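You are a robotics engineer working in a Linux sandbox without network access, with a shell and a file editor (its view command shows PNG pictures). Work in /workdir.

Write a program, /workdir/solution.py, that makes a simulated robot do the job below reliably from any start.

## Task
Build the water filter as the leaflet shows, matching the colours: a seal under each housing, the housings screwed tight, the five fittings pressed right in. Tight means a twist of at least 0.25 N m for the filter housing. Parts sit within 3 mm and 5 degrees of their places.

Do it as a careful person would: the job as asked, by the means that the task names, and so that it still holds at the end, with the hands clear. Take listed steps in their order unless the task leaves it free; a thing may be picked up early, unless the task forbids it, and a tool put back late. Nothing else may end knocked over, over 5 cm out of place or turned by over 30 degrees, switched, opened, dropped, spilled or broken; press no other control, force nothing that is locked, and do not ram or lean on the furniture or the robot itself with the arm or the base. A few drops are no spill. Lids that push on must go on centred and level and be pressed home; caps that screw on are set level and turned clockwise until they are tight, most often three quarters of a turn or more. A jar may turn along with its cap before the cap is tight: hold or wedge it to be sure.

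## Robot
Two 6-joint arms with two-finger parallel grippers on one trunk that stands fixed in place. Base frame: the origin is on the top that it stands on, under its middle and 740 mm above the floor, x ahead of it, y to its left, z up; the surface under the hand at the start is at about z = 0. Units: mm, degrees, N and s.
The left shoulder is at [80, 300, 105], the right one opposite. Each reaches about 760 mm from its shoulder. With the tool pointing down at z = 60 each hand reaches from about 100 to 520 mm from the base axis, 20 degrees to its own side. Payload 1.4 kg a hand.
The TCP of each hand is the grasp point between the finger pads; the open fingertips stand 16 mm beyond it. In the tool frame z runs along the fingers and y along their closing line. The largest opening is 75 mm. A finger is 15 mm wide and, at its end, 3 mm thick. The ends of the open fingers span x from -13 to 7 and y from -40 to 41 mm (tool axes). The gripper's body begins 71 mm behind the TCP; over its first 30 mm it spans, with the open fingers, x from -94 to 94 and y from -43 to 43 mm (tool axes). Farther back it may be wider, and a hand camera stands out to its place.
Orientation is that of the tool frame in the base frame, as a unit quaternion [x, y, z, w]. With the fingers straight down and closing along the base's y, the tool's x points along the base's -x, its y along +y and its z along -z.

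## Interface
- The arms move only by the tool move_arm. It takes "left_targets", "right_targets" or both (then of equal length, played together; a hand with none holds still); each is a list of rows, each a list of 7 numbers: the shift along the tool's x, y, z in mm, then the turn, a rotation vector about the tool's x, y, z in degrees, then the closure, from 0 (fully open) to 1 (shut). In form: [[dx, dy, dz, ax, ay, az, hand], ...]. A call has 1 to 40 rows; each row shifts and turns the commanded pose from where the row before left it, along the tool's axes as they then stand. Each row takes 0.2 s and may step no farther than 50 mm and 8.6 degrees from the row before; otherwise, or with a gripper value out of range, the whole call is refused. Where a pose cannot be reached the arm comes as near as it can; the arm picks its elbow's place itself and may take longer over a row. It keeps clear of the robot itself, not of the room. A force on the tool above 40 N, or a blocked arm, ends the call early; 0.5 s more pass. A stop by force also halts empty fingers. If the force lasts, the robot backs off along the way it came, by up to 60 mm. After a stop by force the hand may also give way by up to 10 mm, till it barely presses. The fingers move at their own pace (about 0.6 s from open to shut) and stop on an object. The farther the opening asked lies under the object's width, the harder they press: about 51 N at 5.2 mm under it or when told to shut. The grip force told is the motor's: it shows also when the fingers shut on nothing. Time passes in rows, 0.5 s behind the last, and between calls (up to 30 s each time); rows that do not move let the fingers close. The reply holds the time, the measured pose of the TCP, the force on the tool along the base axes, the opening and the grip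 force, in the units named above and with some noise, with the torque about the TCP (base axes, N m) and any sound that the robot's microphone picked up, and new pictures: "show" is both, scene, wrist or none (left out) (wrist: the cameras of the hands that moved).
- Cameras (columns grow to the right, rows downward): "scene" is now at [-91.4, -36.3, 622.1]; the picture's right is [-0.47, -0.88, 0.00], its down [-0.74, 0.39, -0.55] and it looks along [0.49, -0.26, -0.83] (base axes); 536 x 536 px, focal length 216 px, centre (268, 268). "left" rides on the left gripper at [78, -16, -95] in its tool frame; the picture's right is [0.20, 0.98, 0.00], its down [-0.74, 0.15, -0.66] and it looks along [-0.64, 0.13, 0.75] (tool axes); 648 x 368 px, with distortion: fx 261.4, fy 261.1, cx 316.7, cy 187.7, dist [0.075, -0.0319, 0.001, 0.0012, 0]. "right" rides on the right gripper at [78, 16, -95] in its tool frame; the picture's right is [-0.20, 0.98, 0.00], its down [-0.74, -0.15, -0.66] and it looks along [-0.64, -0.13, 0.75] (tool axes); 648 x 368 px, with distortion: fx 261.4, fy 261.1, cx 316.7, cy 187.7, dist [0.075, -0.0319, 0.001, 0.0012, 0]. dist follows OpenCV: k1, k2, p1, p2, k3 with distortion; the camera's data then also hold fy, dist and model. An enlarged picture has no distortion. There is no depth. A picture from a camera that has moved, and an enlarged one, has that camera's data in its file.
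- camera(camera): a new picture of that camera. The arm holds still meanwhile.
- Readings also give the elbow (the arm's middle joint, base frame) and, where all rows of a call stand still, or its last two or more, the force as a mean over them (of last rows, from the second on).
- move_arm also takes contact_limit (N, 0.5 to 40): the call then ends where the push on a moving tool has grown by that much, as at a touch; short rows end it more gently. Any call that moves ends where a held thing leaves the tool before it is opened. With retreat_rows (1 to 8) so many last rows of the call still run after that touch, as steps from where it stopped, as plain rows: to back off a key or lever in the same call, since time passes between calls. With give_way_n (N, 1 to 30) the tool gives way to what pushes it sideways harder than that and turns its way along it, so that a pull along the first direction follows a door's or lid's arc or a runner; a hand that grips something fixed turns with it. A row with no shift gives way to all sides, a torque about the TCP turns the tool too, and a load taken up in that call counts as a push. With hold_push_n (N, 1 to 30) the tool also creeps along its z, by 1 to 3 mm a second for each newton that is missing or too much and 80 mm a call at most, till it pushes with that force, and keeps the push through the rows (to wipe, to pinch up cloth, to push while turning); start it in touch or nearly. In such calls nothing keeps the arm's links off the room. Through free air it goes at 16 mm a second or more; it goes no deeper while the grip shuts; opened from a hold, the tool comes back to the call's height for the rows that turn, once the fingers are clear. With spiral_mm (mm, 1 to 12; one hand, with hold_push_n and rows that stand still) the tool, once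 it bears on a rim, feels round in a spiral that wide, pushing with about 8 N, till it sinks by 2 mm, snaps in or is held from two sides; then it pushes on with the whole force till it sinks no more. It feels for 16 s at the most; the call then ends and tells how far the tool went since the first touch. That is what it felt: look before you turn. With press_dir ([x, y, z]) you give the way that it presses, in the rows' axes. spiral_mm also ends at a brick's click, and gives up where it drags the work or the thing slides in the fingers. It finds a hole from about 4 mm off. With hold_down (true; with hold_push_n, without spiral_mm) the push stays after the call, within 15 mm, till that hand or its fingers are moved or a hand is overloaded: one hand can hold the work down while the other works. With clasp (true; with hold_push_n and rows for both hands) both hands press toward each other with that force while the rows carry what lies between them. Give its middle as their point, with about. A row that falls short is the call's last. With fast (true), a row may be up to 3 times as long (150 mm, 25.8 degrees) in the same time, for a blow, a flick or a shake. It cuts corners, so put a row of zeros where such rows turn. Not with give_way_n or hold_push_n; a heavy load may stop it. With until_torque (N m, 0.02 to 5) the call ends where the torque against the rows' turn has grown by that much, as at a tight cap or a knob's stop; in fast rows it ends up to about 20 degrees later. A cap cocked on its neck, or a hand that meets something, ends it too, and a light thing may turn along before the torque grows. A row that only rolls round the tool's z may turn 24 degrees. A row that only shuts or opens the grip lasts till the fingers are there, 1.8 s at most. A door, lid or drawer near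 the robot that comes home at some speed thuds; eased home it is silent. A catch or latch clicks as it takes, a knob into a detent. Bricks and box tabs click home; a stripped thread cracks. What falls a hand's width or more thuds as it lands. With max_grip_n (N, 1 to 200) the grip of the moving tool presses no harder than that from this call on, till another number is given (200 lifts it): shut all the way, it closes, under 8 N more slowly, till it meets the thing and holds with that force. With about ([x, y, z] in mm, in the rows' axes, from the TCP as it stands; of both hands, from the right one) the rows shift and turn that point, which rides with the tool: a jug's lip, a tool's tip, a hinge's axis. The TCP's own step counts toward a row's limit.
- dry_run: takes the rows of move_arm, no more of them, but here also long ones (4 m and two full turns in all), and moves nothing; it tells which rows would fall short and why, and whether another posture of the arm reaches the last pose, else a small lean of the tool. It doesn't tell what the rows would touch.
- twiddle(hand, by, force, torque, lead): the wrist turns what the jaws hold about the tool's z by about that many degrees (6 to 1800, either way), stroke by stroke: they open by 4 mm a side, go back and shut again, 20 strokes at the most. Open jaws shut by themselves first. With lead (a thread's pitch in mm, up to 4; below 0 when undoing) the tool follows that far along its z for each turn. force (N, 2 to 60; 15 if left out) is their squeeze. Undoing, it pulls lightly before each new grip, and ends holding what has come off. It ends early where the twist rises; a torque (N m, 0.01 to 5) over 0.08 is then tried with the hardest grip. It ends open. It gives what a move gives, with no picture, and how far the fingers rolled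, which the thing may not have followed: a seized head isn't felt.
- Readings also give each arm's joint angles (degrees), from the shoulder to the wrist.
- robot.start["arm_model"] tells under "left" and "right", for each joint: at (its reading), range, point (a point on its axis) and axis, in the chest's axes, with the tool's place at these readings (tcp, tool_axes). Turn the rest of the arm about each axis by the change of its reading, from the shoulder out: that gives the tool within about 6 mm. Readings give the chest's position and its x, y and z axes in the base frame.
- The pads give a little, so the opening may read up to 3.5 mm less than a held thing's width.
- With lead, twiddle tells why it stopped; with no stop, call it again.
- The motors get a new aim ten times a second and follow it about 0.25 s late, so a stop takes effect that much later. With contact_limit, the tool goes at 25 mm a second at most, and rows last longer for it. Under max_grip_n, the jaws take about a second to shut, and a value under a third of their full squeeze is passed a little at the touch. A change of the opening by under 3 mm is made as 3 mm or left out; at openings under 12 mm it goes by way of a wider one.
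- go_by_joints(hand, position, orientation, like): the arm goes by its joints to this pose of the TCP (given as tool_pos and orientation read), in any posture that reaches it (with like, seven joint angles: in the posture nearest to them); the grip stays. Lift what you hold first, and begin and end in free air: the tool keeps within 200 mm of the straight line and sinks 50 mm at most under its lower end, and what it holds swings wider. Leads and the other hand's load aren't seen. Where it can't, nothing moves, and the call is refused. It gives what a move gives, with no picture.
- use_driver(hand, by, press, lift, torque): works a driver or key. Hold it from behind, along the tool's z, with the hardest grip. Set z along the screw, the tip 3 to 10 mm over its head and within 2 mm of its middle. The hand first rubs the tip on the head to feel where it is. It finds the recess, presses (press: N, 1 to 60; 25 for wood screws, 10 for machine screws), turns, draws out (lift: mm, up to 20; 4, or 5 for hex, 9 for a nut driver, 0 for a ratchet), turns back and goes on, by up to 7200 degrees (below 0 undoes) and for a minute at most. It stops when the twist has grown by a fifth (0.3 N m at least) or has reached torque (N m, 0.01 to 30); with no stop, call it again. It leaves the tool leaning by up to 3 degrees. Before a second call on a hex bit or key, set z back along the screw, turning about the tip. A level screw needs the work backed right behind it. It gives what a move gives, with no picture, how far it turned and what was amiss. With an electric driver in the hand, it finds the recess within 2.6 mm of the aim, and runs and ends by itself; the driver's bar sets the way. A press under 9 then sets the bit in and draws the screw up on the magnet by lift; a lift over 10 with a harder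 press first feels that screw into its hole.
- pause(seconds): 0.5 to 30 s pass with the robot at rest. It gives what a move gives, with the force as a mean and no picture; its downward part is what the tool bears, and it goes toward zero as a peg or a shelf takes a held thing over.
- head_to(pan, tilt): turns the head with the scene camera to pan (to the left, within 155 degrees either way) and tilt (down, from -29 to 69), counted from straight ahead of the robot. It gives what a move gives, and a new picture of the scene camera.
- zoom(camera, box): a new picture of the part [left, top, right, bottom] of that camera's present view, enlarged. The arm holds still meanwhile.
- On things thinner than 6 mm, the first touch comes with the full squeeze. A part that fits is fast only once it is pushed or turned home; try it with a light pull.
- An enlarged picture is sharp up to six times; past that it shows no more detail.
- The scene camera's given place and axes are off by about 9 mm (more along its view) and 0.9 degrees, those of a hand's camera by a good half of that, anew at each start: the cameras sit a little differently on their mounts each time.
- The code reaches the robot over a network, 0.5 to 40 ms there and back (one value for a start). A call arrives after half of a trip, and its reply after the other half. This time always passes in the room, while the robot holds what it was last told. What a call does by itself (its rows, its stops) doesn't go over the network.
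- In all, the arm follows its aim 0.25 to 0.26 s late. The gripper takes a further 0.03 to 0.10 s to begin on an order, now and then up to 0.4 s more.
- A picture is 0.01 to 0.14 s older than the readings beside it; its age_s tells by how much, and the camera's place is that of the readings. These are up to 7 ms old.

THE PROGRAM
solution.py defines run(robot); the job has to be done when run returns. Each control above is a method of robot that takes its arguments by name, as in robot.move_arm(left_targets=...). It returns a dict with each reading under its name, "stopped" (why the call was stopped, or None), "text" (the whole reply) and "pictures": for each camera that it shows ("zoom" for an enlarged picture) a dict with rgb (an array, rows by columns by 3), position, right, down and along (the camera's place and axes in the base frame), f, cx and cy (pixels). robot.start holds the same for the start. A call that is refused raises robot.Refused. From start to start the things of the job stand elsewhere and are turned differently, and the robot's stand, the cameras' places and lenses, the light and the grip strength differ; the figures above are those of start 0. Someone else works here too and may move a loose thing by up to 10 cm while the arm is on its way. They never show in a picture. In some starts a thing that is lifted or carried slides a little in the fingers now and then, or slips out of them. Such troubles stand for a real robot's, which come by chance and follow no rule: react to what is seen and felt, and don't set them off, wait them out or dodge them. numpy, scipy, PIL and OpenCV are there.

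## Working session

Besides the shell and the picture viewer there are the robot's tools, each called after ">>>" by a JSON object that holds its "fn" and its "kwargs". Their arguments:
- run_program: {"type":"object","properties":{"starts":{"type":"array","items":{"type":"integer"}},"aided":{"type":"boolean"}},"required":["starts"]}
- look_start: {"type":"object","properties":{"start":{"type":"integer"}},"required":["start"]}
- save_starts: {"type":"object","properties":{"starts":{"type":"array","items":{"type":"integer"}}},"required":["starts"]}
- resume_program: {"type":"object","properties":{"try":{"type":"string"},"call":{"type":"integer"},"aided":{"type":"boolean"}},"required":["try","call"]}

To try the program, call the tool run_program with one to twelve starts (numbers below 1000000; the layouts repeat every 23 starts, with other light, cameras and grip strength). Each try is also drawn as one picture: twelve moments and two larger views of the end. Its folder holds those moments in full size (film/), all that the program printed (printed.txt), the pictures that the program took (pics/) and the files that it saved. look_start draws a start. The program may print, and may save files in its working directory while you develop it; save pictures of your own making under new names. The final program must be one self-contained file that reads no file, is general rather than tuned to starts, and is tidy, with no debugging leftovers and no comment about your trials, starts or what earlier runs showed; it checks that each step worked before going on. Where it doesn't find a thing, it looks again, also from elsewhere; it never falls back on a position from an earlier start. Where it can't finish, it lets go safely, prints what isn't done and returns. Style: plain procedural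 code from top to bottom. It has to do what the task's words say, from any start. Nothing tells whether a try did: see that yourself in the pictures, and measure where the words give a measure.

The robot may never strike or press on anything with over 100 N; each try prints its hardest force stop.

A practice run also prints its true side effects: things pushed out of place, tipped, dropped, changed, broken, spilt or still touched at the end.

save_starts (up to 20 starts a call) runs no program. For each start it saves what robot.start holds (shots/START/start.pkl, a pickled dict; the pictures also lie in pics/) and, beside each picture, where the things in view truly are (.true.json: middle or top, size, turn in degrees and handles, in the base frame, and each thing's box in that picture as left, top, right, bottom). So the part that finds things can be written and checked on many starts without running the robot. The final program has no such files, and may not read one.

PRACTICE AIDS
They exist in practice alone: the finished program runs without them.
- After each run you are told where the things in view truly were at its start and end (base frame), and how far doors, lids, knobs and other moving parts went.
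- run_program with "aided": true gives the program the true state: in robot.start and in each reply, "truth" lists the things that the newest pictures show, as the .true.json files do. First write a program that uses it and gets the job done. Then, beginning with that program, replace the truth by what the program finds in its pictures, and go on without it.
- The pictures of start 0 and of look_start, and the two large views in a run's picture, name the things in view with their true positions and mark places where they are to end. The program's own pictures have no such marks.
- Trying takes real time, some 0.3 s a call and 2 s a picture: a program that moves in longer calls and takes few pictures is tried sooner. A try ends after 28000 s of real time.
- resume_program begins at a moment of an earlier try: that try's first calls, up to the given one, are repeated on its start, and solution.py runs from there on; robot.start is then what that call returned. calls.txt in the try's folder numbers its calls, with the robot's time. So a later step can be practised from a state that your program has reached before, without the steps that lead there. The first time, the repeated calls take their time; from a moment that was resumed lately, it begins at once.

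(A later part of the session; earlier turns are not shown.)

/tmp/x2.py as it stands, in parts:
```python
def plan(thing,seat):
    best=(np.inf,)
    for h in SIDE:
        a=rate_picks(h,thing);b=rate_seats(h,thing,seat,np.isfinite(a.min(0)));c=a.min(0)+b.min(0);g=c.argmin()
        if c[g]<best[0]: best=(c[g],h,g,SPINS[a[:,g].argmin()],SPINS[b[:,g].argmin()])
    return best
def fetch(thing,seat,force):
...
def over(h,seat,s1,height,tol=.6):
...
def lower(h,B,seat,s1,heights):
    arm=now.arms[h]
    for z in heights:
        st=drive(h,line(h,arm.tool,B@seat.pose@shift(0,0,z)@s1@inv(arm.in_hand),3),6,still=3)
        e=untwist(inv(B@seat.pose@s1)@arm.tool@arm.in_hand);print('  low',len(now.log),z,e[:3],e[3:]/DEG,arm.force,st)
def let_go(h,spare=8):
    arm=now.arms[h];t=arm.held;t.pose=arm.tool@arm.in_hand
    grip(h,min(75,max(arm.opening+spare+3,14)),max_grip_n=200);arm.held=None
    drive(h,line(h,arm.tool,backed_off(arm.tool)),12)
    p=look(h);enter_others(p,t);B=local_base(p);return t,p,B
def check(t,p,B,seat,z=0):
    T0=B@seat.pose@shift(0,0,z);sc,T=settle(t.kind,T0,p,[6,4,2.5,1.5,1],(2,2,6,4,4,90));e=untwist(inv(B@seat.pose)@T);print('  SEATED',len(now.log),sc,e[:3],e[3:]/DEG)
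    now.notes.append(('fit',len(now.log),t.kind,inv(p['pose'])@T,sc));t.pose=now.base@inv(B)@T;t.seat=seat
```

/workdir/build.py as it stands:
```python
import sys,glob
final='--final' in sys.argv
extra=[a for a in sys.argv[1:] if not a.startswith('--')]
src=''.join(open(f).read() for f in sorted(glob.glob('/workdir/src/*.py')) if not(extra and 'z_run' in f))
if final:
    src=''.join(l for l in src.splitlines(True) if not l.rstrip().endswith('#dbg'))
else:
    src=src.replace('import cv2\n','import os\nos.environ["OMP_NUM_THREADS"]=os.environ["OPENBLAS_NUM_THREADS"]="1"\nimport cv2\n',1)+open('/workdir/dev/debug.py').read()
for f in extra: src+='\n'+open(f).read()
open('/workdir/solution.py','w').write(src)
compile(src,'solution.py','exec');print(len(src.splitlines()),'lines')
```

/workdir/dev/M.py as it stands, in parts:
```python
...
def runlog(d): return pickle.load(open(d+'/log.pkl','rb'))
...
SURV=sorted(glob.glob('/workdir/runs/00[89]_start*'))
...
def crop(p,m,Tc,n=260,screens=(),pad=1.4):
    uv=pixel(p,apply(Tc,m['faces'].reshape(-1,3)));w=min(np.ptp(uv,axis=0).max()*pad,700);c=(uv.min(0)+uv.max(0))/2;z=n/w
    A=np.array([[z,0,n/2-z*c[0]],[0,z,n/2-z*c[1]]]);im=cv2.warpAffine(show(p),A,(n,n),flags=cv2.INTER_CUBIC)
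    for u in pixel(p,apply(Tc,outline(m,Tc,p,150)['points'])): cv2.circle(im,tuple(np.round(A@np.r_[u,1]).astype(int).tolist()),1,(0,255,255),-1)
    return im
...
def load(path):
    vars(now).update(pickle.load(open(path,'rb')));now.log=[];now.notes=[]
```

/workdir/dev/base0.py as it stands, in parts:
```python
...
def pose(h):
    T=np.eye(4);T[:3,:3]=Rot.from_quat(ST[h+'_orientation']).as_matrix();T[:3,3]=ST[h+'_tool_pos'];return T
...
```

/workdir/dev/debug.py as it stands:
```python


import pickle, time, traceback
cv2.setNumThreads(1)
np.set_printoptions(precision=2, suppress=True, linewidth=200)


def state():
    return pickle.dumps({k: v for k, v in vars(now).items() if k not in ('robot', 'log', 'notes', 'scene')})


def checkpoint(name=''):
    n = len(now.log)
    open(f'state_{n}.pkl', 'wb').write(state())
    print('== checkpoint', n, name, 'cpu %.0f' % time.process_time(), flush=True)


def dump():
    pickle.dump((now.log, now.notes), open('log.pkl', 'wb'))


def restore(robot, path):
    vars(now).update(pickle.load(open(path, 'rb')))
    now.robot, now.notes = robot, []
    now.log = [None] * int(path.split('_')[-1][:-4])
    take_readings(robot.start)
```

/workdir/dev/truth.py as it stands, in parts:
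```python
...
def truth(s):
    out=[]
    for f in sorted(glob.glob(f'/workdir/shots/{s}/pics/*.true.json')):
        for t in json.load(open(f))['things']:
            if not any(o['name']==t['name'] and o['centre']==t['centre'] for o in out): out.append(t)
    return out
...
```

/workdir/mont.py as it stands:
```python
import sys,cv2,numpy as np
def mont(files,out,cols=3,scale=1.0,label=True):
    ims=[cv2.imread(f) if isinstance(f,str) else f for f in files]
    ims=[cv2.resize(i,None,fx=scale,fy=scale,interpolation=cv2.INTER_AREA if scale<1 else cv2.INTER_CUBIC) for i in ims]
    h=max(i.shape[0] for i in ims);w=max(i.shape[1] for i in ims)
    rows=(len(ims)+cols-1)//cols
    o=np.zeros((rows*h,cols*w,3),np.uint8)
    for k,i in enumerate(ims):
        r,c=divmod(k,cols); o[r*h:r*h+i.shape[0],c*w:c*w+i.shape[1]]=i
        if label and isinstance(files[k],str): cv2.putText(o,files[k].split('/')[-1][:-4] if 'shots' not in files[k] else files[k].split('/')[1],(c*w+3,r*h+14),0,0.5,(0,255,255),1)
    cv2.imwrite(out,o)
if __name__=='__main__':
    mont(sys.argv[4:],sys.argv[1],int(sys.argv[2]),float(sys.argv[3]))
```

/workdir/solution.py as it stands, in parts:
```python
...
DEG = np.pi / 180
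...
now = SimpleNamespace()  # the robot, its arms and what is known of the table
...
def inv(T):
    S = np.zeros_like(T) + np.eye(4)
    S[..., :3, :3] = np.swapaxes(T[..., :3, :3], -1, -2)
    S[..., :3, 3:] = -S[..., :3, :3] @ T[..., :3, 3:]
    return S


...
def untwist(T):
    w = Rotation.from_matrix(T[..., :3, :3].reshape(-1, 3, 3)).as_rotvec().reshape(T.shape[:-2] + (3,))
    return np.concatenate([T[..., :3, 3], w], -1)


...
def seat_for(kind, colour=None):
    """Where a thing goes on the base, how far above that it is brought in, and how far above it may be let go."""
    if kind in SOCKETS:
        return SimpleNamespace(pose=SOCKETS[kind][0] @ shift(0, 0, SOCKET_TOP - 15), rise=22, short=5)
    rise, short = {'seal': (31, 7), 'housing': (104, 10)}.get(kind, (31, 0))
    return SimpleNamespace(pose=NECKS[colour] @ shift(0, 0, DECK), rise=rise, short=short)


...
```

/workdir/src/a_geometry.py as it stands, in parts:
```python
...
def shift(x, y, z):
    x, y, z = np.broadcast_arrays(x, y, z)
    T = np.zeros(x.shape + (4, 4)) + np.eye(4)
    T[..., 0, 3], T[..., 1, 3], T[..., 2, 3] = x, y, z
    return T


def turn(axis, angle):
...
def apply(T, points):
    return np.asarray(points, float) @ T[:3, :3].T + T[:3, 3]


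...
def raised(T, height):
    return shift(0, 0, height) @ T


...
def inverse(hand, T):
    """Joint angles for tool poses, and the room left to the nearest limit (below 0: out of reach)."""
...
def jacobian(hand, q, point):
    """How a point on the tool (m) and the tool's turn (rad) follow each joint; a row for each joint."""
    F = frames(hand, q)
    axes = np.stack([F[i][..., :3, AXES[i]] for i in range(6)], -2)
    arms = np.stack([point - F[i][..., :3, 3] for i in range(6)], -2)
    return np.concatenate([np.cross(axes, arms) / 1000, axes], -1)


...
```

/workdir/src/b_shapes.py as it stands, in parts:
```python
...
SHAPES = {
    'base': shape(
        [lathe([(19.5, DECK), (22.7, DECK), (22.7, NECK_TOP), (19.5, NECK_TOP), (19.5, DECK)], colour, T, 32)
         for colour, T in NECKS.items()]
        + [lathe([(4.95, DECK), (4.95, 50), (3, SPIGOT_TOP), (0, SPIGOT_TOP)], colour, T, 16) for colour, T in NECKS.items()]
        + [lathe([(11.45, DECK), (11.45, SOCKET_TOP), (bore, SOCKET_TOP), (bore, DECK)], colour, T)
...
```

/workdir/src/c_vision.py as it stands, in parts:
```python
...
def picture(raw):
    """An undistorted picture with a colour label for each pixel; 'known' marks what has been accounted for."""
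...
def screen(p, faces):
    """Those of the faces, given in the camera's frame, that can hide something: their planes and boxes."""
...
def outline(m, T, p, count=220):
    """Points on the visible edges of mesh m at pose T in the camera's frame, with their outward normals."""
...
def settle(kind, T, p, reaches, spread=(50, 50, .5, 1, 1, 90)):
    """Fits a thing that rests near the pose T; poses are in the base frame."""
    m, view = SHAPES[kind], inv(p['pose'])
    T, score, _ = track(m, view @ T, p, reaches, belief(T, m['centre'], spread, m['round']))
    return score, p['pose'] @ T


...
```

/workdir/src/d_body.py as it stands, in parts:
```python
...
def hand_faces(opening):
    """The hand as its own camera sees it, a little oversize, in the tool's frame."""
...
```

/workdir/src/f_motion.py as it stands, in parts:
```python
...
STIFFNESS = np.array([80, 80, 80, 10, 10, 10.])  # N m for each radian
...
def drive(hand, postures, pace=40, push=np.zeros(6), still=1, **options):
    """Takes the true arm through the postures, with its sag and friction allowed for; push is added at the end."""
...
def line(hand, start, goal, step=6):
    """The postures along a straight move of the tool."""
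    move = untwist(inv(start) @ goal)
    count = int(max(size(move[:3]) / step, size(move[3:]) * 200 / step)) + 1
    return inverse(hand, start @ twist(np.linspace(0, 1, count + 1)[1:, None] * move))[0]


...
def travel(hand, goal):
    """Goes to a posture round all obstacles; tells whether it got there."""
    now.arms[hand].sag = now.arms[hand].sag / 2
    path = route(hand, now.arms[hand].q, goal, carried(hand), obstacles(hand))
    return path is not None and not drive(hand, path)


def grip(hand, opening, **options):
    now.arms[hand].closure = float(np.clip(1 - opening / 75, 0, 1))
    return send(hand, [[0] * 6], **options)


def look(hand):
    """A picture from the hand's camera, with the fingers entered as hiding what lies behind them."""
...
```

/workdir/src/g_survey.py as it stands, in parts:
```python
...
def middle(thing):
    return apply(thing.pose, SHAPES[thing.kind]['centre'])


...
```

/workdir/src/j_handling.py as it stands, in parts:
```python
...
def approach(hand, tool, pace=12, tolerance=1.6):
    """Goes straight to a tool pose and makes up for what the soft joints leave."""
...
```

>>> {"fn": "resume_program", "kwargs": {"try": "runs/020_start1", "call": 131}}

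```text
start 1: the program ran to its end; ended at 305 s after 15 calls; force stops 0; side effects: none; picture: runs/021_start1/film.png
truly, at the start (base frame, mm): filter base middle [293.0, -115.0, 27.0], turned -90.0 degrees; seal ring middle [426.0, -28.0, 19.0], turned 90.0 degrees; sediment cartridge middle [80.0, -90.0, 48.0], turned 79.0 degrees; seal ring middle [426.0, -115.0, 19.0], turned 90.0 degrees; carbon cartridge middle [501.0, -214.0, 48.0], turned 77.0 degrees; seal ring middle [426.0, -202.0, 19.0], turned 90.0 degrees; resin cartridge middle [510.0, -76.0, 48.0], turned 26.0 degrees; filter housing middle [281.0, 70.0, 28.0], turned 170.0 degrees; filter housing middle [237.0, 186.0, 53.0], turned 96.0 degrees; filter housing middle [449.0, 120.0, 28.0], turned -97.0 degrees; inlet elbow middle [519.0, -154.0, 8.0], turned 31.0 degrees; drain bung middle [514.0, -5.0, 11.0], turned -12.0 degrees; tap knob middle [623.0, -351.0, 15.0], turned 110.0 degrees; swan spout middle [242.0, -347.0, 75.0], turned -99.0 degrees; pilot nozzle middle [398.0, 300.0, 38.0], turned 90.0 degrees; flame probe middle [398.0, 258.0, 38.0], turned 90.0 degrees
truly, at the end (base frame, mm): filter base middle [294.0, -76.0, 27.0], turned -86.0 degrees; seal ring middle [424.0, -28.0, 19.0], turned 90.0 degrees; sediment cartridge middle [80.0, -90.0, 48.0], turned 79.0 degrees; seal ring middle [329.0, -160.0, 33.0], turned 99.0 degrees; carbon cartridge middle [501.0, -214.0, 48.0], turned 77.0 degrees; seal ring middle [425.0, -202.0, 19.0], turned 90.0 degrees; resin cartridge middle [330.0, -161.0, 78.0], turned -37.0 degrees; filter housing middle [288.0, 178.0, 28.0], turned -92.0 degrees; filter housing middle [329.0, -161.0, 94.0], turned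 10.0 degrees; filter housing middle [449.0, 120.0, 28.0], turned -97.0 degrees; inlet elbow middle [519.0, -154.0, 8.0], turned 31.0 degrees; drain bung middle [514.0, -5.0, 11.0], turned -12.0 degrees; tap knob middle [623.0, -351.0, 15.0], turned 110.0 degrees; swan spout middle [242.0, -347.0, 75.0], turned -99.0 degrees; fittings block middle [360.0, -336.0, 12.0], turned -99.0 degrees; seal board middle [424.0, -115.0, 9.0], turned -90.0 degrees
[  17.3    10.73   -0.36   79.63   -0.   -105.  ] 1.8125772190025131
  app 135 [ 2.4   1.18 -1.44] [-0.01  0.49 -0.29 -0.28  0.15 -0.05] [2.9 0.6 1.5]
  app 136 [-0.12 -0.83 -0.41] [ 0.03  0.2  -0.1   0.22 -0.32 -0.03] [ 0.4  0.6 -0.4]
== checkpoint 136 above cpu 1
GRIP 0.0
0 0 139 lag 0.36 [ 365.29 -247.03  133.8 ] [1.  0.8 0.9] [-0.05  0.05  0.03] None
0 1 140 lag 0.34 [ 346.08 -241.91  137.73] [-0.6 -0.5 -0.2] [ 0.02 -0.02  0.06] None
0 2 141 lag 0.95 [ 334.39 -233.91  138.1 ] [-0.2 -2.  -0.6] [ 0.01 -0.02  0.02] None
0 3 142 lag 3.08 [ 332.13 -235.45  138.79] [  1.3 -10.2  -0.6] [ 0.08 -0.06  0.11] None
0 4 143 lag 4.27 [ 329.51 -236.84  139.49] [  2.2 -14.7   2.8] [ 0.1  -0.03  0.09] None
STOP 146 None ar as the arm can: row 8 (row 8: joint 4 at its end (1 is at the shoulder); short by 4.0 mm and 0.0 degrees)
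right joints allow a turn about the tool's z of: [70.0, -170.0]
chest position: [0.1, 0.0, 105.1]
chest axes: [[1.0, 0.0, 0.0], [0.0, 1.0, 0.0], [0.0, 0.0, 1.0]]
head pan, tilt: [-15.0, 56.0]
```

```bash
cd /workdir; python - <<'E'
import pickle,numpy as np
np.set_printoptions(precision=1,suppress=True,linewidth=200)
log,notes=pickle.load(open('/workdir/runs/021_start1/log.pkl','rb'))
for i,l in enumerate(log):
    if l and i<138: print(i+1,l[0],len(l[1].get('right_targets',[])),l[2]['right_tool_pos'],l[2]['right_joint angles'],l[2]['right_ft_force'],l[2]['text'].split('head pan')[1][20:300])
for n in notes:
    if n[0]=='drive' and n[2]<138: print(n[2],n[3]*57.3,n[4]*57.3)
E
ls runs/021_start1/film
```

```text
132 move_arm 1 [306.9, -181.9, 126.4] [51.9, -12.8, 0.0, 126.5, 52.7, 149.4, 75.5] [0.7, -0.6, -1.3] ]
133 move_arm 40 [394.3, -235.7, 169.8] [17.6, 11.3, 0.0, 81.9, 85.4, 89.2, -106.5] [-1.0, 0.0, -0.5] ]
134 move_arm 1 [394.2, -235.9, 169.8] [17.5, 11.3, 0.0, 81.8, 85.5, 89.2, -106.5] [-2.3, 0.2, -1.4] ]
135 move_arm 9 [394.7, -235.6, 137.7] [17.4, 11.0, 0.0, 89.5, 78.6, 88.8, -106.6] [2.9, 0.6, 1.5] ]
136 move_arm 3 [392.2, -237.9, 138.7] [17.4, 10.7, 0.0, 89.7, 79.1, 89.3, -106.6] [0.4, 0.6, -0.4] ]
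137 move_arm 1 [391.9, -238.9, 138.9] [17.4, 10.7, 0.0, 89.7, 79.3, 89.6, -106.7] [0.2, 0.3, -0.6] ]
00_213s.png
01_226s.png
02_226s.png
03_242s.png
04_257s.png
05_257s.png
06_271s.png
07_271s.png
08_285s.png
09_302s.png
10_302s.png
11_305s.pngTraceback (most recent call last):
  File "<stdin>", line 5, in <module>
KeyError: 'right_tool_pos'
```

View /workdir/runs/021_start1/film.png

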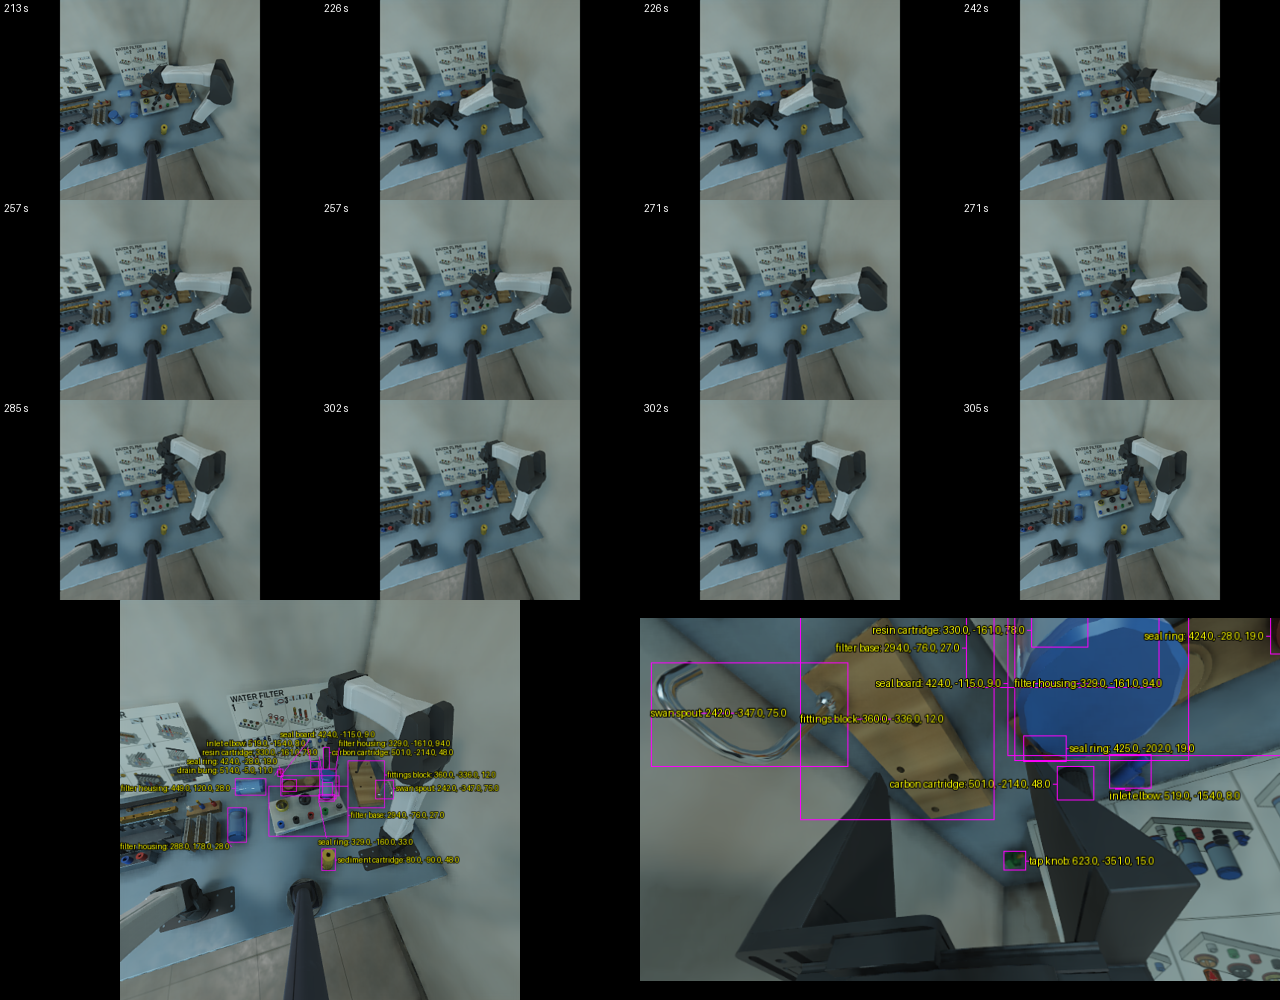

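```bash
cd /workdir; cat > /tmp/x3.py <<'E'
def run(robot):
    restore(robot,'/workdir/runs/020_start1/state_131.pkl')
    try:
        h='right';arm=now.arms[h];t=[t for t in now.things if t.kind=='housing' and t.seat][0]
        c=middle(t);ang=np.arange(-180,180,5)*DEG;tools=shift(c[0],c[1],41+106-8)@turn(1,np.pi)@turn(2,ang)
        q,room=inverse(h,tools);ok=room>4*DEG;tools=tools[ok][np.argsort(q[ok,5])];qs=inverse(h,tools)[0];print(qs[::6]/DEG)
        tool=tools[0]
        grip(h,75,max_grip_n=200)
        assert travel(h,inverse(h,raised(tool,27))[0]);approach(h,tool);checkpoint('above')
        for stroke in range(5):
            grip(h,0,max_grip_n=40);print('GRIP',arm.opening);look(h)
            for k in range(1,len(qs)-5,6):
                st=drive(h,qs[k:k+6],20,push=jacobian(h,arm.q,arm.tool[:3,3])@[0,0,-4,0,0,0]/STIFFNESS,still=2)
                print(stroke,k,len(now.log),'lag %.2f'%((arm.aim-arm.read)[5]/DEG),arm.tool[:3,3],arm.force,arm.torque,st)
                if abs(arm.aim-arm.read)[5]>4*DEG: break
            else:
                grip(h,75,max_grip_n=200);drive(h,qs[::-1],60);continue
            break
        grip(h,75,max_grip_n=200);look(h);drive(h,line(h,arm.tool,raised(arm.tool,27)),12)
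    finally: dump()
E
python build.py /tmp/x2.py /tmp/x3.py
```

```text
1310 lines
```

>>> {"fn": "resume_program", "kwargs": {"try": "runs/020_start1", "call": 131}}

```text
start 1: the program ran to its end; ended at 443 s after 66 calls; force stops 0; side effects: none; picture: runs/022_start1/film.png
truly, at the start (base frame, mm): filter base middle [293.0, -115.0, 27.0], turned -90.0 degrees; seal ring middle [426.0, -28.0, 19.0], turned 90.0 degrees; sediment cartridge middle [80.0, -90.0, 48.0], turned 79.0 degrees; seal ring middle [426.0, -115.0, 19.0], turned 90.0 degrees; carbon cartridge middle [501.0, -214.0, 48.0], turned 77.0 degrees; seal ring middle [426.0, -202.0, 19.0], turned 90.0 degrees; resin cartridge middle [510.0, -76.0, 48.0], turned 26.0 degrees; filter housing middle [281.0, 70.0, 28.0], turned 170.0 degrees; filter housing middle [237.0, 186.0, 53.0], turned 96.0 degrees; filter housing middle [449.0, 120.0, 28.0], turned -97.0 degrees; inlet elbow middle [519.0, -154.0, 8.0], turned 31.0 degrees; drain bung middle [514.0, -5.0, 11.0], turned -12.0 degrees; tap knob middle [623.0, -351.0, 15.0], turned 110.0 degrees; swan spout middle [242.0, -347.0, 75.0], turned -99.0 degrees; pilot nozzle middle [398.0, 300.0, 38.0], turned 90.0 degrees; flame probe middle [398.0, 258.0, 38.0], turned 90.0 degrees
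truly, at the end (base frame, mm): filter base middle [294.0, -115.0, 27.0], turned -90.0 degrees; seal ring middle [424.0, -28.0, 19.0], turned 90.0 degrees; sediment cartridge middle [80.0, -90.0, 48.0], turned 79.0 degrees; seal ring middle [324.0, -201.0, 32.0], turned 96.0 degrees; carbon cartridge middle [501.0, -214.0, 48.0], turned 77.0 degrees; seal ring middle [425.0, -202.0, 19.0], turned 90.0 degrees; resin cartridge middle [325.0, -202.0, 78.0], turned -40.0 degrees; filter housing middle [281.0, 70.0, 28.0], turned 170.0 degrees; filter housing middle [325.0, -202.0, 88.0], turned -6.0 degrees; filter housing middle [449.0, 120.0, 28.0], turned -97.0 degrees; inlet elbow middle [519.0, -154.0, 8.0], turned 31.0 degrees; drain bung middle [514.0, -5.0, 11.0], turned -12.0 degrees; tap knob middle [623.0, -351.0, 15.0], turned 110.0 degrees; swan spout middle [242.0, -347.0, 75.0], turned -99.0 degrees; seal board middle [424.0, -115.0, 9.0], turned -90.0 degrees; fittings block middle [360.0, -336.0, 12.0], turned -99.0 degrees
 ] [0.11 0.2  0.07] None
GRIP 55.2
1 1 151 lag 0.97 [ 323.14 -206.78  139.48] [-3.4 -3.5  1.8] [ 0.16 -0.26  0.05] None
1 7 152 lag 0.76 [ 321.57 -206.83  139.05] [-4.4 -1.3  1.7] [ 0.   -0.31  0.11] None
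1 13 153 lag 0.66 [ 320.74 -206.66  139.05] [-5.8 -2.   0.2] [-0.24 -0.55  0.12] None
1 19 154 lag 0.82 [ 319.79 -205.38  138.78] [-5.7 -1.6  0.3] [-0.27 -0.32  0.05] None
1 25 155 lag 0.99 [ 319.72 -204.26  138.61] [2.7 0.3 4.5] [0.21 0.   0.06] None
1 31 156 lag 1.09 [ 321.15 -203.61  138.42] [1.6 1.  4.6] [ 0.08 -0.05  0.1 ] None
1 37 157 lag 0.74 [ 322.12 -203.    138.24] [3.6 3.3 5.9] [-0.31  0.53  0.11] None
1 43 158 lag 0.69 [ 323.66 -202.83  138.14] [ 2.7 -0.1  6.1] [0.01 0.36 0.03] None
GRIP 54.5
2 1 164 lag 1.36 [ 323.26 -207.86  138.49] [-1.6 -4.   1.2] [0.17 0.23 0.09] None
2 7 165 lag 0.84 [ 322.26 -207.43  138.45] [-5.1 -2.5  0.3] [ 0.04 -0.24  0.1 ] None
2 13 166 lag 0.69 [ 320.83 -207.16  138.36] [-4.2 -0.8  0.9] [-0.3  -0.26  0.09] None
2 19 167 lag 0.82 [ 319.79 -205.68  138.09] [-3.5 -1.3  1.5] [-0.04  0.21  0.08] None
2 25 168 lag 1.30 [ 319.92 -204.15  137.91] [2.  1.2 4.5] [0.05 0.07 0.08] None
2 31 169 lag 1.02 [ 321.   -202.96  137.66] [2.4 2.  3. ] [-0.08  0.09  0.12] None
2 37 170 lag 1.06 [ 322.68 -202.04  137.48] [0.9 2.2 3.2] [ 0.2  -0.3   0.05] None
2 43 171 lag 1.47 [ 324.6  -202.26  137.47] [0.8 0.  4.3] [0.2  0.01 0.05] None
GRIP 55.2
3 1 177 lag 1.14 [ 323.85 -206.87  138.86] [-3.1 -2.4  0.5] [ 0.16 -0.22  0.12] None
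3 7 178 lag 1.86 [ 322.73 -206.61  138.46] [-2.8 -1.1  1.9] [-0.09  0.28  0.13] None
3 13 179 lag 0.80 [ 321.84 -206.06  138.22] [-4.6 -1.   0.5] [-0.18 -0.3   0.13] None
3 19 180 lag 0.90 [ 321.8  -205.28  137.95] [-5.6 -0.5  0.8] [-0.38 -0.22  0.11] None
3 25 181 lag 1.10 [ 321.94 -204.55  137.78] [4.1 0.2 4.8] [-0.06  0.26  0.12] None
3 31 182 lag 1.76 [ 322.62 -204.51  137.72] [1.3 0.7 4.7] [ 0.19 -0.31  0.08] None
3 37 183 lag 1.10 [ 323.51 -204.09  137.53] [3.  2.5 5.2] [-0.13  0.23  0.13] None
3 43 184 lag 0.49 [ 324.39 -203.68  137.13] [3.9 0.6 5.4] [-0.04  0.72  0.08] None
GRIP 55.2
4 1 190 lag 1.59 [ 324.74 -208.81  139.03] [-1.1 -3.5 -0.4] [ 0.15 -0.17  0.06] None
4 7 191 lag 0.88 [ 322.95 -208.86  138.5 ] [-6.  -2.2  0.1] [-0.09 -0.66  0.09] None
4 13 192 lag 1.04 [ 321.11 -207.86  138.35] [-5.1 -0.9  2.1] [-0.2  -0.26  0.1 ] None
4 19 193 lag 1.73 [ 320.3  -206.07  138.2 ] [-6.  -0.7 -0.4] [-0.3  -0.33  0.22] None
4 25 194 lag 9.15 [ 320.5  -205.63  137.93] [2.3 2.2 5. ] [-0.03  0.09  1.44] None
```

```bash
cd /workdir; ls -la --time-style=full-iso runs/022_start1/solution.py runs/022_start1/printed.txt solution.py; python - <<'E'
import pickle,numpy as np
log,notes=pickle.load(open('/workdir/runs/022_start1/log.pkl','rb'))
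print(set(x for l in log if l for x in l[2]['text'].split('\n') if not x.startswith(('left','right','chest','head','time'))), log[193][2].keys())
E
cat > /tmp/x3.py <<'E'
def run(robot):
    restore(robot,'/workdir/runs/018_start1/state_105.pkl')
    try:
        for kind in ('bung','elbow'):
            seat=seat_for(kind);t=[t for t in now.things if t.kind==kind][0]
            if np.isinf(plan(t,seat)[0]): print('no plan',kind);continue
            h,s1=fetch(t,seat,30);checkpoint('held');arm=now.arms[h]
            B=over(h,seat,s1,20,.5);checkpoint('over');lower(h,B,seat,s1,(16,13,10,7,4));look(h)
            for F in (3,6,10,15,20,26):
                q=inverse(h,B@seat.pose@s1@inv(arm.in_hand))[0];pt=(B@seat.pose)[:3,3]
                st=drive(h,[q],4,push=jacobian(h,q,pt)@[0,0,-F,0,0,0]/STIFFNESS,still=3)
                e=untwist(inv(B@seat.pose@s1)@arm.tool@arm.in_hand);print('  push',len(now.log),F,e[:3],e[3:]/DEG,arm.force,st,now.log[-1][2]['text'].split('head pan')[1][22:])
            look(h);drive(h,[q],4)
            t,p,B=let_go(h,12);check(t,p,B,seat,0);checkpoint(kind)
    finally: dump()
E
python build.py /tmp/x2.py /tmp/x3.py
```

```text
-rw-r--r-- 1 agent agent  3810 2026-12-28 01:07:23.771094512 +0000 runs/022_start1/printed.txt
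-rw-r--r-- 1 agent agent 65524 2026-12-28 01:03:58.745943889 +0000 runs/022_start1/solution.py
-rw-r--r-- 1 agent agent 65524 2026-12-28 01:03:53.317997793 +0000 solution.py
{'taken'} dict_keys(['stopped', 'text', 'time_s', 'left_tool_pos', 'left_orientation', 'left_ft_force', 'left_mean force', 'left_wrist_torque', 'left_opening', 'left_grip_force', 'left_joint angles', 'left_elbow', 'right_tool_pos', 'right_orientation', 'right_ft_force', 'right_mean force', 'right_wrist_torque', 'right_opening', 'right_grip_force', 'right_joint angles', 'right_elbow', "right joints allow a turn about the tool's z of", 'chest position', 'chest axes', 'head pan, tilt'])
1305 lines
```

>>> {"fn": "resume_program", "kwargs": {"try": "runs/018_start1", "call": 105}}

```text
start 1: the program ran to its end; ended at 288 s after 38 calls; force stops 0; side effects: none; picture: runs/023_start1/film.png
truly, at the start (base frame, mm): filter base middle [293.0, -115.0, 27.0], turned -90.0 degrees; seal ring middle [426.0, -28.0, 19.0], turned 90.0 degrees; sediment cartridge middle [80.0, -90.0, 48.0], turned 79.0 degrees; seal ring middle [426.0, -115.0, 19.0], turned 90.0 degrees; carbon cartridge middle [501.0, -214.0, 48.0], turned 77.0 degrees; seal ring middle [426.0, -202.0, 19.0], turned 90.0 degrees; resin cartridge middle [510.0, -76.0, 48.0], turned 26.0 degrees; filter housing middle [281.0, 70.0, 28.0], turned 170.0 degrees; filter housing middle [237.0, 186.0, 53.0], turned 96.0 degrees; filter housing middle [449.0, 120.0, 28.0], turned -97.0 degrees; inlet elbow middle [519.0, -154.0, 8.0], turned 31.0 degrees; drain bung middle [514.0, -5.0, 11.0], turned -12.0 degrees; tap knob middle [623.0, -351.0, 15.0], turned 110.0 degrees; swan spout middle [242.0, -347.0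, 75.0], turned -99.0 degrees; pilot nozzle middle [398.0, 300.0, 38.0], turned 90.0 degrees; flame probe middle [398.0, 258.0, 38.0], turned 90.0 degrees
truly, at the end (base frame, mm): filter base middle [293.0, -115.0, 27.0], turned -90.0 degrees; seal ring middle [424.0, -28.0, 19.0], turned 90.0 degrees; sediment cartridge middle [80.0, -90.0, 48.0], turned 79.0 degrees; seal ring middle [323.0, -201.0, 33.0], turned 95.0 degrees; carbon cartridge middle [501.0, -214.0, 48.0], turned 77.0 degrees; seal ring middle [425.0, -202.0, 19.0], turned 90.0 degrees; resin cartridge middle [323.0, -202.0, 78.0], turned -45.0 degrees; filter housing middle [281.0, 70.0, 28.0], turned 170.0 degrees; filter housing middle [237.0, 186.0, 53.0], turned 96.0 degrees; filter housing middle [449.0, 120.0, 28.0], turned -97.0 degrees; inlet elbow middle [519.0, -154.0, 8.0], turned 31.0 degrees; drain bung middle [247.0, -115.0, 49.0], turned 140.0 degrees; tap knob middle [623.0, -351.0, 15.0], turned 110.0 degrees; seal board middle [424.0, -115.0, 9.0], turned -90.0 degrees; fittings block middle [360.0, -336.0, 12.0], turned -99.0 degrees; burner bar middle [283.0, 258.0, 36.0], turned -90.0 degrees
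.9]
  app 110 [ 0.9  -2.06  3.5 ] [ 0.05 -0.47  0.38 -0.09 -1.01  0.31] [0.3 0.5 1.2]
  app 111 [0.53 1.39 1.25] [ 0.05 -0.2   0.12 -0.37  0.08  0.02] [-4.5 -3.9 -0.7]
  app 112 [-0.54  1.02  0.48] [ 0.02 -0.04 -0.14  0.12  0.36 -0.07] [-4.6 -5.2 -0.6]
  grip 113 19.9 20.5
  held 115 0.33 [ 0.53  1.08  0.48  0.19 -0.14 -0.12]
== checkpoint 115 held cpu 1
  held 117 0.57 [ 0.45 -1.2   0.3  -2.16  0.09  1.74]
  base 117 0.67 [ 0.57 -0.09  0.18 -0.39 -0.07 -0.08]
  OFF [ 1.22 -0.37 26.41] [ 0.04  0.55 -2.58]
  pin 118 [-1.05  0.69 -0.4 ] [ 0.32  0.16  0.    0.06 -0.01  0.07] [ 1.  1.  1. -1.  1. -1.]
  pin 119 [-0.52  0.44  0.37] [ 0.03  0.3  -0.47  0.58  0.22  0.06] [ 1.  1.  1. -1.  1. -1.]
  pin 120 [-0.11 -0.2  -0.91] [ 0.09 -0.07  0.36 -0.43 -0.12 -0.02] [ 1.  1.  1. -1.  1. -1.]
  held 121 0.60 [-0.23  0.25  0.16  0.7   0.21 -0.58]
  base 121 0.68 [-0.09 -0.32  0.35 -0.38  0.02  0.01]
  OFF [-0.58  0.64 18.69] [-0.09  0.3   0.97]
  pin 122 [ 0.58 -1.01  0.31] [-0.2  -0.35  0.25 -0.18  0.01 -0.28] [ 1.  1.  1. -1.  1. -1.]
  pin 123 [-0.66  0.73  0.58] [ 0.08 -0.06 -0.25  0.25  0.22  0.05] [ 1.  1.  1. -1.  1. -1.]
  pin 124 [-0.57 -0.14  0.04] [ 0.1   0.31 -0.25  0.44  0.06  0.37] [ 1.  1.  1. -1.  1. -1.]
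  pin 125 [ 0.23  0.39 -1.86] [ 0.05  0.31  0.21 -0.51 -0.17  0.04] [ 1.  1.  1. -1.  1. -1.]
  held 126 0.60 [ 0.04  0.14  0.11  1.38  0.12 -1.16]
  base 126 0.68 [ 0.18 -0.23  0.48 -0.46 -0.05  0.07]
  OFF [ 0.08 -0.74 17.92] [-0.18  0.31  1.83]
== checkpoint 126 over cpu 1
  low 127 16 [-0.55 -1.13 17.2 ] [-0.18 -0.19 -0.15] [-0.3 -2.8  0.2] None
  low 128 13 [ 0.27 -0.92 15.19] [-0.37 -0.13 -0.52] [ 0.1 -0.5  2.3] None
  low 129 10 [ 0.39 -0.34 12.83] [ 0.32 -0.02  0.23] [-0.8 -0.7  3.7] None
  low 130 7 [-0.25 -0.2  11.92] [ 0.06  0.57 -0.02] [-0.2 -0.3  3.9] None
  low 131 4 [-0.35  0.12 11.41] [0.49 0.98 0.94] [-1.   0.8  4.1] None
  push 133 3 [-0.53 -0.11  6.76] [0.42 0.77 0.55] [-5.   0.9  8.2] None 
  push 134 6 [ 0.18 -0.05  4.97] [0.12 0.32 0.23] [-4.7  1.5 10.3] None 
  push 135 10 [ 0.42 -0.    3.64] [0.   0.18 0.16] [-4.3  1.4 15. ] None 
  push 136 15 [0.65 0.17 2.51] [0.25 0.01 0.11] [-4.8  1.5 17.4] None 
  push 137 20 [ 2.64  0.09 -1.05] [ 0.1  -0.88 -0.16] [-2.1  1.9 20.8] None 
  push 138 26 [ 2.98  0.44 -3.28] [ 0.23 -1.   -0.19] [-3.1  1.  26.8] None heard: snap
  base 143 0.66 [ 0.24  0.02  0.78 -0.26 -0.05  0.06]
  SEATED 143 0.697226645136764 [-1.43 -1.49  1.78] [-1.16  2.    0.63]
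== checkpoint 143 bung cpu 2
no plan elbow
```

```bash
cd /workdir; cat dev/truth.py; cat /tmp/t3.py | head -40; python - <<'E'
exec(open('/workdir/dev/M.py').read())
def truth_of(s):
    out={}
    for f in glob.glob(f'/workdir/shots/{s}/pics/*.true.json'):
        for t in json.load(open(f)): out[(t['name'],tuple(t.get('middle',t.get('top',()))))]=t
    for d in SURV:
        if d.endswith(f'start{s}'):
            for l in runlog(d):
                for t in l[2].get('truth') or []: out[(t['name'],tuple(t.get('middle',t.get('top',()))))]=t
    return list(out.values())
for s in range(23):
    T=truth_of(s);g=lambda n:[t for t in T if t['name']==n]
    f=lambda t:[(x['middle'],x.get('turn',x.get('turned'))) for x in t][:1]
    print(s,'base',f(g('filter base')),'rack',f(g('fittings block')),'spout',f(g('swan spout')))
print(g('swan spout'),g('fittings block'),g('pressure gauge'))
E
```

```text
import json,glob
def truth(s):
    out=[]
    for f in sorted(glob.glob(f'/workdir/shots/{s}/pics/*.true.json')):
        for t in json.load(open(f))['things']:
            if not any(o['name']==t['name'] and o['centre']==t['centre'] for o in out): out.append(t)
    return out
if __name__=='__main__':
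  for s in range(23):
    T=truth(s);o=f'{s:2d} '
    for n,k in [('filter base','B'),('inlet elbow','E'),('drain bung','b'),('tap knob','K'),('gauge','G'),('swan spout','S'),('filter housing','H'),('cartridge','C')]:
        for t in T:
            if n in t['name']: o+='%s(%d,%d%s) '%(k,t['centre'][0],t['centre'][1],',%d'%t['yaw'] if k=='B' or (k=='H' and t['tilt']==90) else '')
    print(o)
exec(open('dev/M.py').read())
cv2.setNumThreads(1)
S=pickle.load(open('/tmp/surv.pkl','rb'));W=[]
for d,raw,tr in S[int(sys.argv[1])::2]:
    t0=time.time();p=picture(raw);o=d[-12:]+' '
    now.arms={h:SimpleNamespace(q=PARK) for h in SIDE};now.things=[]
    sc,T=detect('base',p,np.array([280,-200]),400,loose=3)[0]
    now.base=B=levelled(T);p['pose']=B@inv(T)@p['pose'];p["shadow"]=mask_robot(p,SIDE,3)
    tb=[t for t in tr if t['name']=='filter base'][0];D=shift(*tb['centre'][:2],0)@turn(2,tb['yaw']*DEG)@inv(B)
    account_for(p,'base',B);db=find_things(p,B[:3,3],520);map_room(p)
    for t in now.things:
        e=[size(apply(D,middle(t))-u['centre']) for u in tr if KIND.get(u['name'])==t.kind]
        if e and min(e)>(9 if t.kind=='elbow' else 4.5): o+=f' {t.kind}/{min(e):.0f}'
    o+=' MISSING '+str([k for k,n in WANTED.items() if sum(t.kind==k for t in now.things)<n])+f' wall {apply(D,[400,now.wall,0])[1]:.0f} D {untwist(D)[[0,1]]} {time.time()-t0:.1f}s'
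    print(o,[(k,c[:2].round()) for k,c in db if sum(t.kind==k for t in now.things)<WANTED[k]],flush=True)
    top=labels(dict(a=show(p)[...,0]),pixel(p,apply(inv(p['pose']),CELLS)),'a');im=np.dstack([top]*3)
    for k,col in enumerate([(255,0,255),(0,255,0),(0,255,255),(0,0,255)]): im[now.fields[k][2]==0]=im[now.fields[k][2]==0]//2+np.array(col,np.uint8)//2
    im[:,abs(CELLS[0,:,1]-now.wall)<2.1]=(255,255,0)
    for t in now.things: cv2.circle(im,tuple(((middle(t)[:2]-CELLS[0,0,:2])/CELL)[::-1].astype(int).tolist()),3,(255,128,0),-1)
    cv2.imwrite(f'/tmp/m_{d[-12:].split("start")[1]}.png',im[::-1,::-1][:,50:-30])
    W.append((d,dict(vars(now)),tr,D))
pickle.dump(W,open(f'/tmp/world{sys.argv[1]}.pkl','wb'))Traceback (most recent call last):
  File "<stdin>", line 12, in <module>
  File "<stdin>", line 5, in truth_of
TypeError: string indices must be integers, not 'str'
```

```bash
cd /workdir; python - <<'E'
exec(open('/workdir/dev/M.py').read());sys.path.insert(0,'dev')
from truth import truth
S={int(d.split('start')[1]):tr for d,raw,tr in pickle.load(open('/tmp/surv.pkl','rb'))}
for s in range(23):
    T=S.get(s,[])+truth(s);g=lambda n:[t for t in T if t['name']==n]
    f=lambda t:[(x['centre'],x['yaw']) for x in t][:1]
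    o=''
    if g('fittings block') and g('swan spout'):
        r,p=g('fittings block')[0],g('swan spout')[0];o=apply(inv(shift(*r['centre'])@turn(2,r['yaw']*DEG)),p['centre'])
    print(s,'base',f(g('filter base')),'rack',f(g('fittings block')),'spout',f(g('swan spout')),o)
T=S[1];print(g('swan spout'),g('fittings block'),g('pressure gauge'),g('inlet elbow'))
E
```

```text
0 base [([293.0, -329.0, 27.0], -89.0)] rack [] spout [([258.0, -560.0, 75.0], -90.0)] 
1 base [([293.0, -115.0, 27.0], -90.0)] rack [] spout [([242.0, -347.0, 75.0], -99.0)] 
2 base [([293.0, -315.0, 27.0], -90.0)] rack [] spout [([288.0, -579.0, 75.0], -83.0)] 
3 base [([293.0, -165.0, 27.0], -90.0)] rack [] spout [([258.0, -410.0, 75.0], -90.0)] 
4 base [([284.0, -103.0, 27.0], 89.0)] rack [] spout [([133.0, -378.0, 75.0], -84.0)] 
5 base [([302.0, -221.0, 27.0], -89.0)] rack [] spout [([124.0, -494.0, 75.0], -83.0)] 
6 base [([300.0, -82.0, 27.0], -92.0)] rack [] spout [([213.0, -375.0, 75.0], -83.0)] 
7 base [([290.0, -123.0, 27.0], -89.0)] rack [] spout [([232.0, -358.0, 75.0], -92.0)] 
8 base [([218.0, -122.0, 27.0], 100.0)] rack [] spout [([258.0, -360.0, 75.0], -90.0)] 
9 base [([293.0, -165.0, 27.0], -90.0)] rack [] spout [([276.0, -427.0, 75.0], -99.0)] 
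10 base [([307.0, -318.0, 27.0], -91.0)] rack [] spout [([258.0, -560.0, 75.0], -90.0)] 
11 base [([273.0, -119.0, 27.0], 86.0)] rack [] spout [([258.0, -360.0, 75.0], -90.0)] 
12 base [([298.0, -150.0, 27.0], -93.0)] rack [] spout [([256.0, -432.0, 75.0], -78.0)] 
13 base [([215.0, -94.0, 27.0], 178.0)] rack [] spout [([286.0, -355.0, 75.0], -84.0)] 
14 base [([303.0, -120.0, 27.0], -88.0)] rack [] spout [([270.0, -362.0, 75.0], -96.0)] 
15 base [([293.0, -115.0, 27.0], -90.0)] rack [] spout [([231.0, -377.0, 75.0], -89.0)] 
16 base [([299.0, -102.0, 27.0], -87.0)] rack [] spout [([268.0, -336.0, 75.0], -95.0)] 
17 base [([251.0, -321.0, 27.0], -90.0)] rack [] spout [([247.0, -561.0, 75.0], -91.0)] 
18 base [([302.0, -126.0, 27.0], -92.0)] rack [] spout [([296.0, -357.0, 75.0], -92.0)] 
19 base [([195.0, -144.0, 27.0], 166.0)] rack [] spout [([240.0, -365.0, 75.0], -85.0)] 
20 base [([293.0, -217.0, 27.0], -92.0)] rack [] spout [([259.0, -460.0, 75.0], -88.0)] 
21 base [([287.0, -206.0, 27.0], -87.0)] rack [] spout [([206.0, -496.0, 75.0], -84.0)] 
22 base [([293.0, -115.0, 27.0], -90.0)] rack [] spout [([258.0, -360.0, 75.0], -90.0)] 
[{'name': 'swan spout', 'centre': [242.0, -347.0, 75.0], 'size': [20.0, 75.0, 136.0], 'yaw': -99.0, 'tilt': 3, 'foot_top_z': [6.0, 145.0]}] [] [{'name': 'pressure gauge', 'centre': [148.0, -361.0, 19.0], 'size': [34.0, 34.0, 37.0], 'yaw': -110.0, 'tilt': 0, 'foot_top_z': [0.0, 37.0]}] [{'name': 'inlet elbow', 'centre': [519.0, -154.0, 8.0], 'size': [18.0, 33.0, 41.0], 'yaw': 31.0, 'tilt': 90, 'foot_top_z': [-2.0, 19.0]}]
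```

```bash
cd /workdir; cat >> dev/M.py <<'E'
def looks_of(run):
    d=glob.glob(f'/workdir/runs/{run}*')[0];log,notes=pickle.load(open(d+'/log.pkl','rb'))
    looks=[n for n in notes if n[0]=='look'];files=sorted(glob.glob(d+'/pics/*_right.png')+glob.glob(d+'/pics/*_left.png'),key=lambda f:int(f.split('/')[-1].split('_')[0]))[-len(looks):]
    for n,fn in zip(looks,files):
        p=picture(dict(n[8],rgb=cv2.imread(fn)[...,::-1].copy()));p['screens'].append(screen(p,apply(inv(n[4]),hand_faces(n[5]))));p['pose']=n[3];p['n']=n[2];p['note']=n
        yield p
def sheet(ims,k):
    ims=list(ims);ims+=[ims[0]*0]*(-len(ims)%k);cv2.imwrite('/tmp/a.png',np.vstack([np.hstack(ims[i:i+k]) for i in range(0,len(ims),k)]))
E
cat > /tmp/t7.py <<'E'
exec(open('/workdir/dev/M.py').read())
T=shift(240.5,-351.5,75)@turn(2,-99*DEG)@shift(0,27.5,-69);m=SHAPES['spout'];ims=[]
for run in ('011_start1','018','020','022','023'):
    for p in looks_of(run):
        Tc=inv(p['pose'])@T;c=outline(m,Tc,p)
        if c['share']>.8 and Tc[2,3]<380 and len(c['points'])>50:
            sc,S=settle('spout',T,p,[10,6,4,2.5,1.5,1],(50,50,1,4,4,90));print(run,p['n'],int(Tc[2,3]),'%.2f'%sc,S[:3,3],untwist(S)[3:]/DEG)
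            ims.append(crop(p,m,inv(p['pose'])@S,380,pad=1.15))
sheet(ims[:10],5)
E
python /tmp/t7.py
```

```text
Traceback (most recent call last):
  File "/tmp/t7.py", line 4, in <module>
    for p in looks_of(run):
             ~~~~~~~~^^^^^
  File "<string>", line 33, in looks_of
IndexError: tuple index out of range
```

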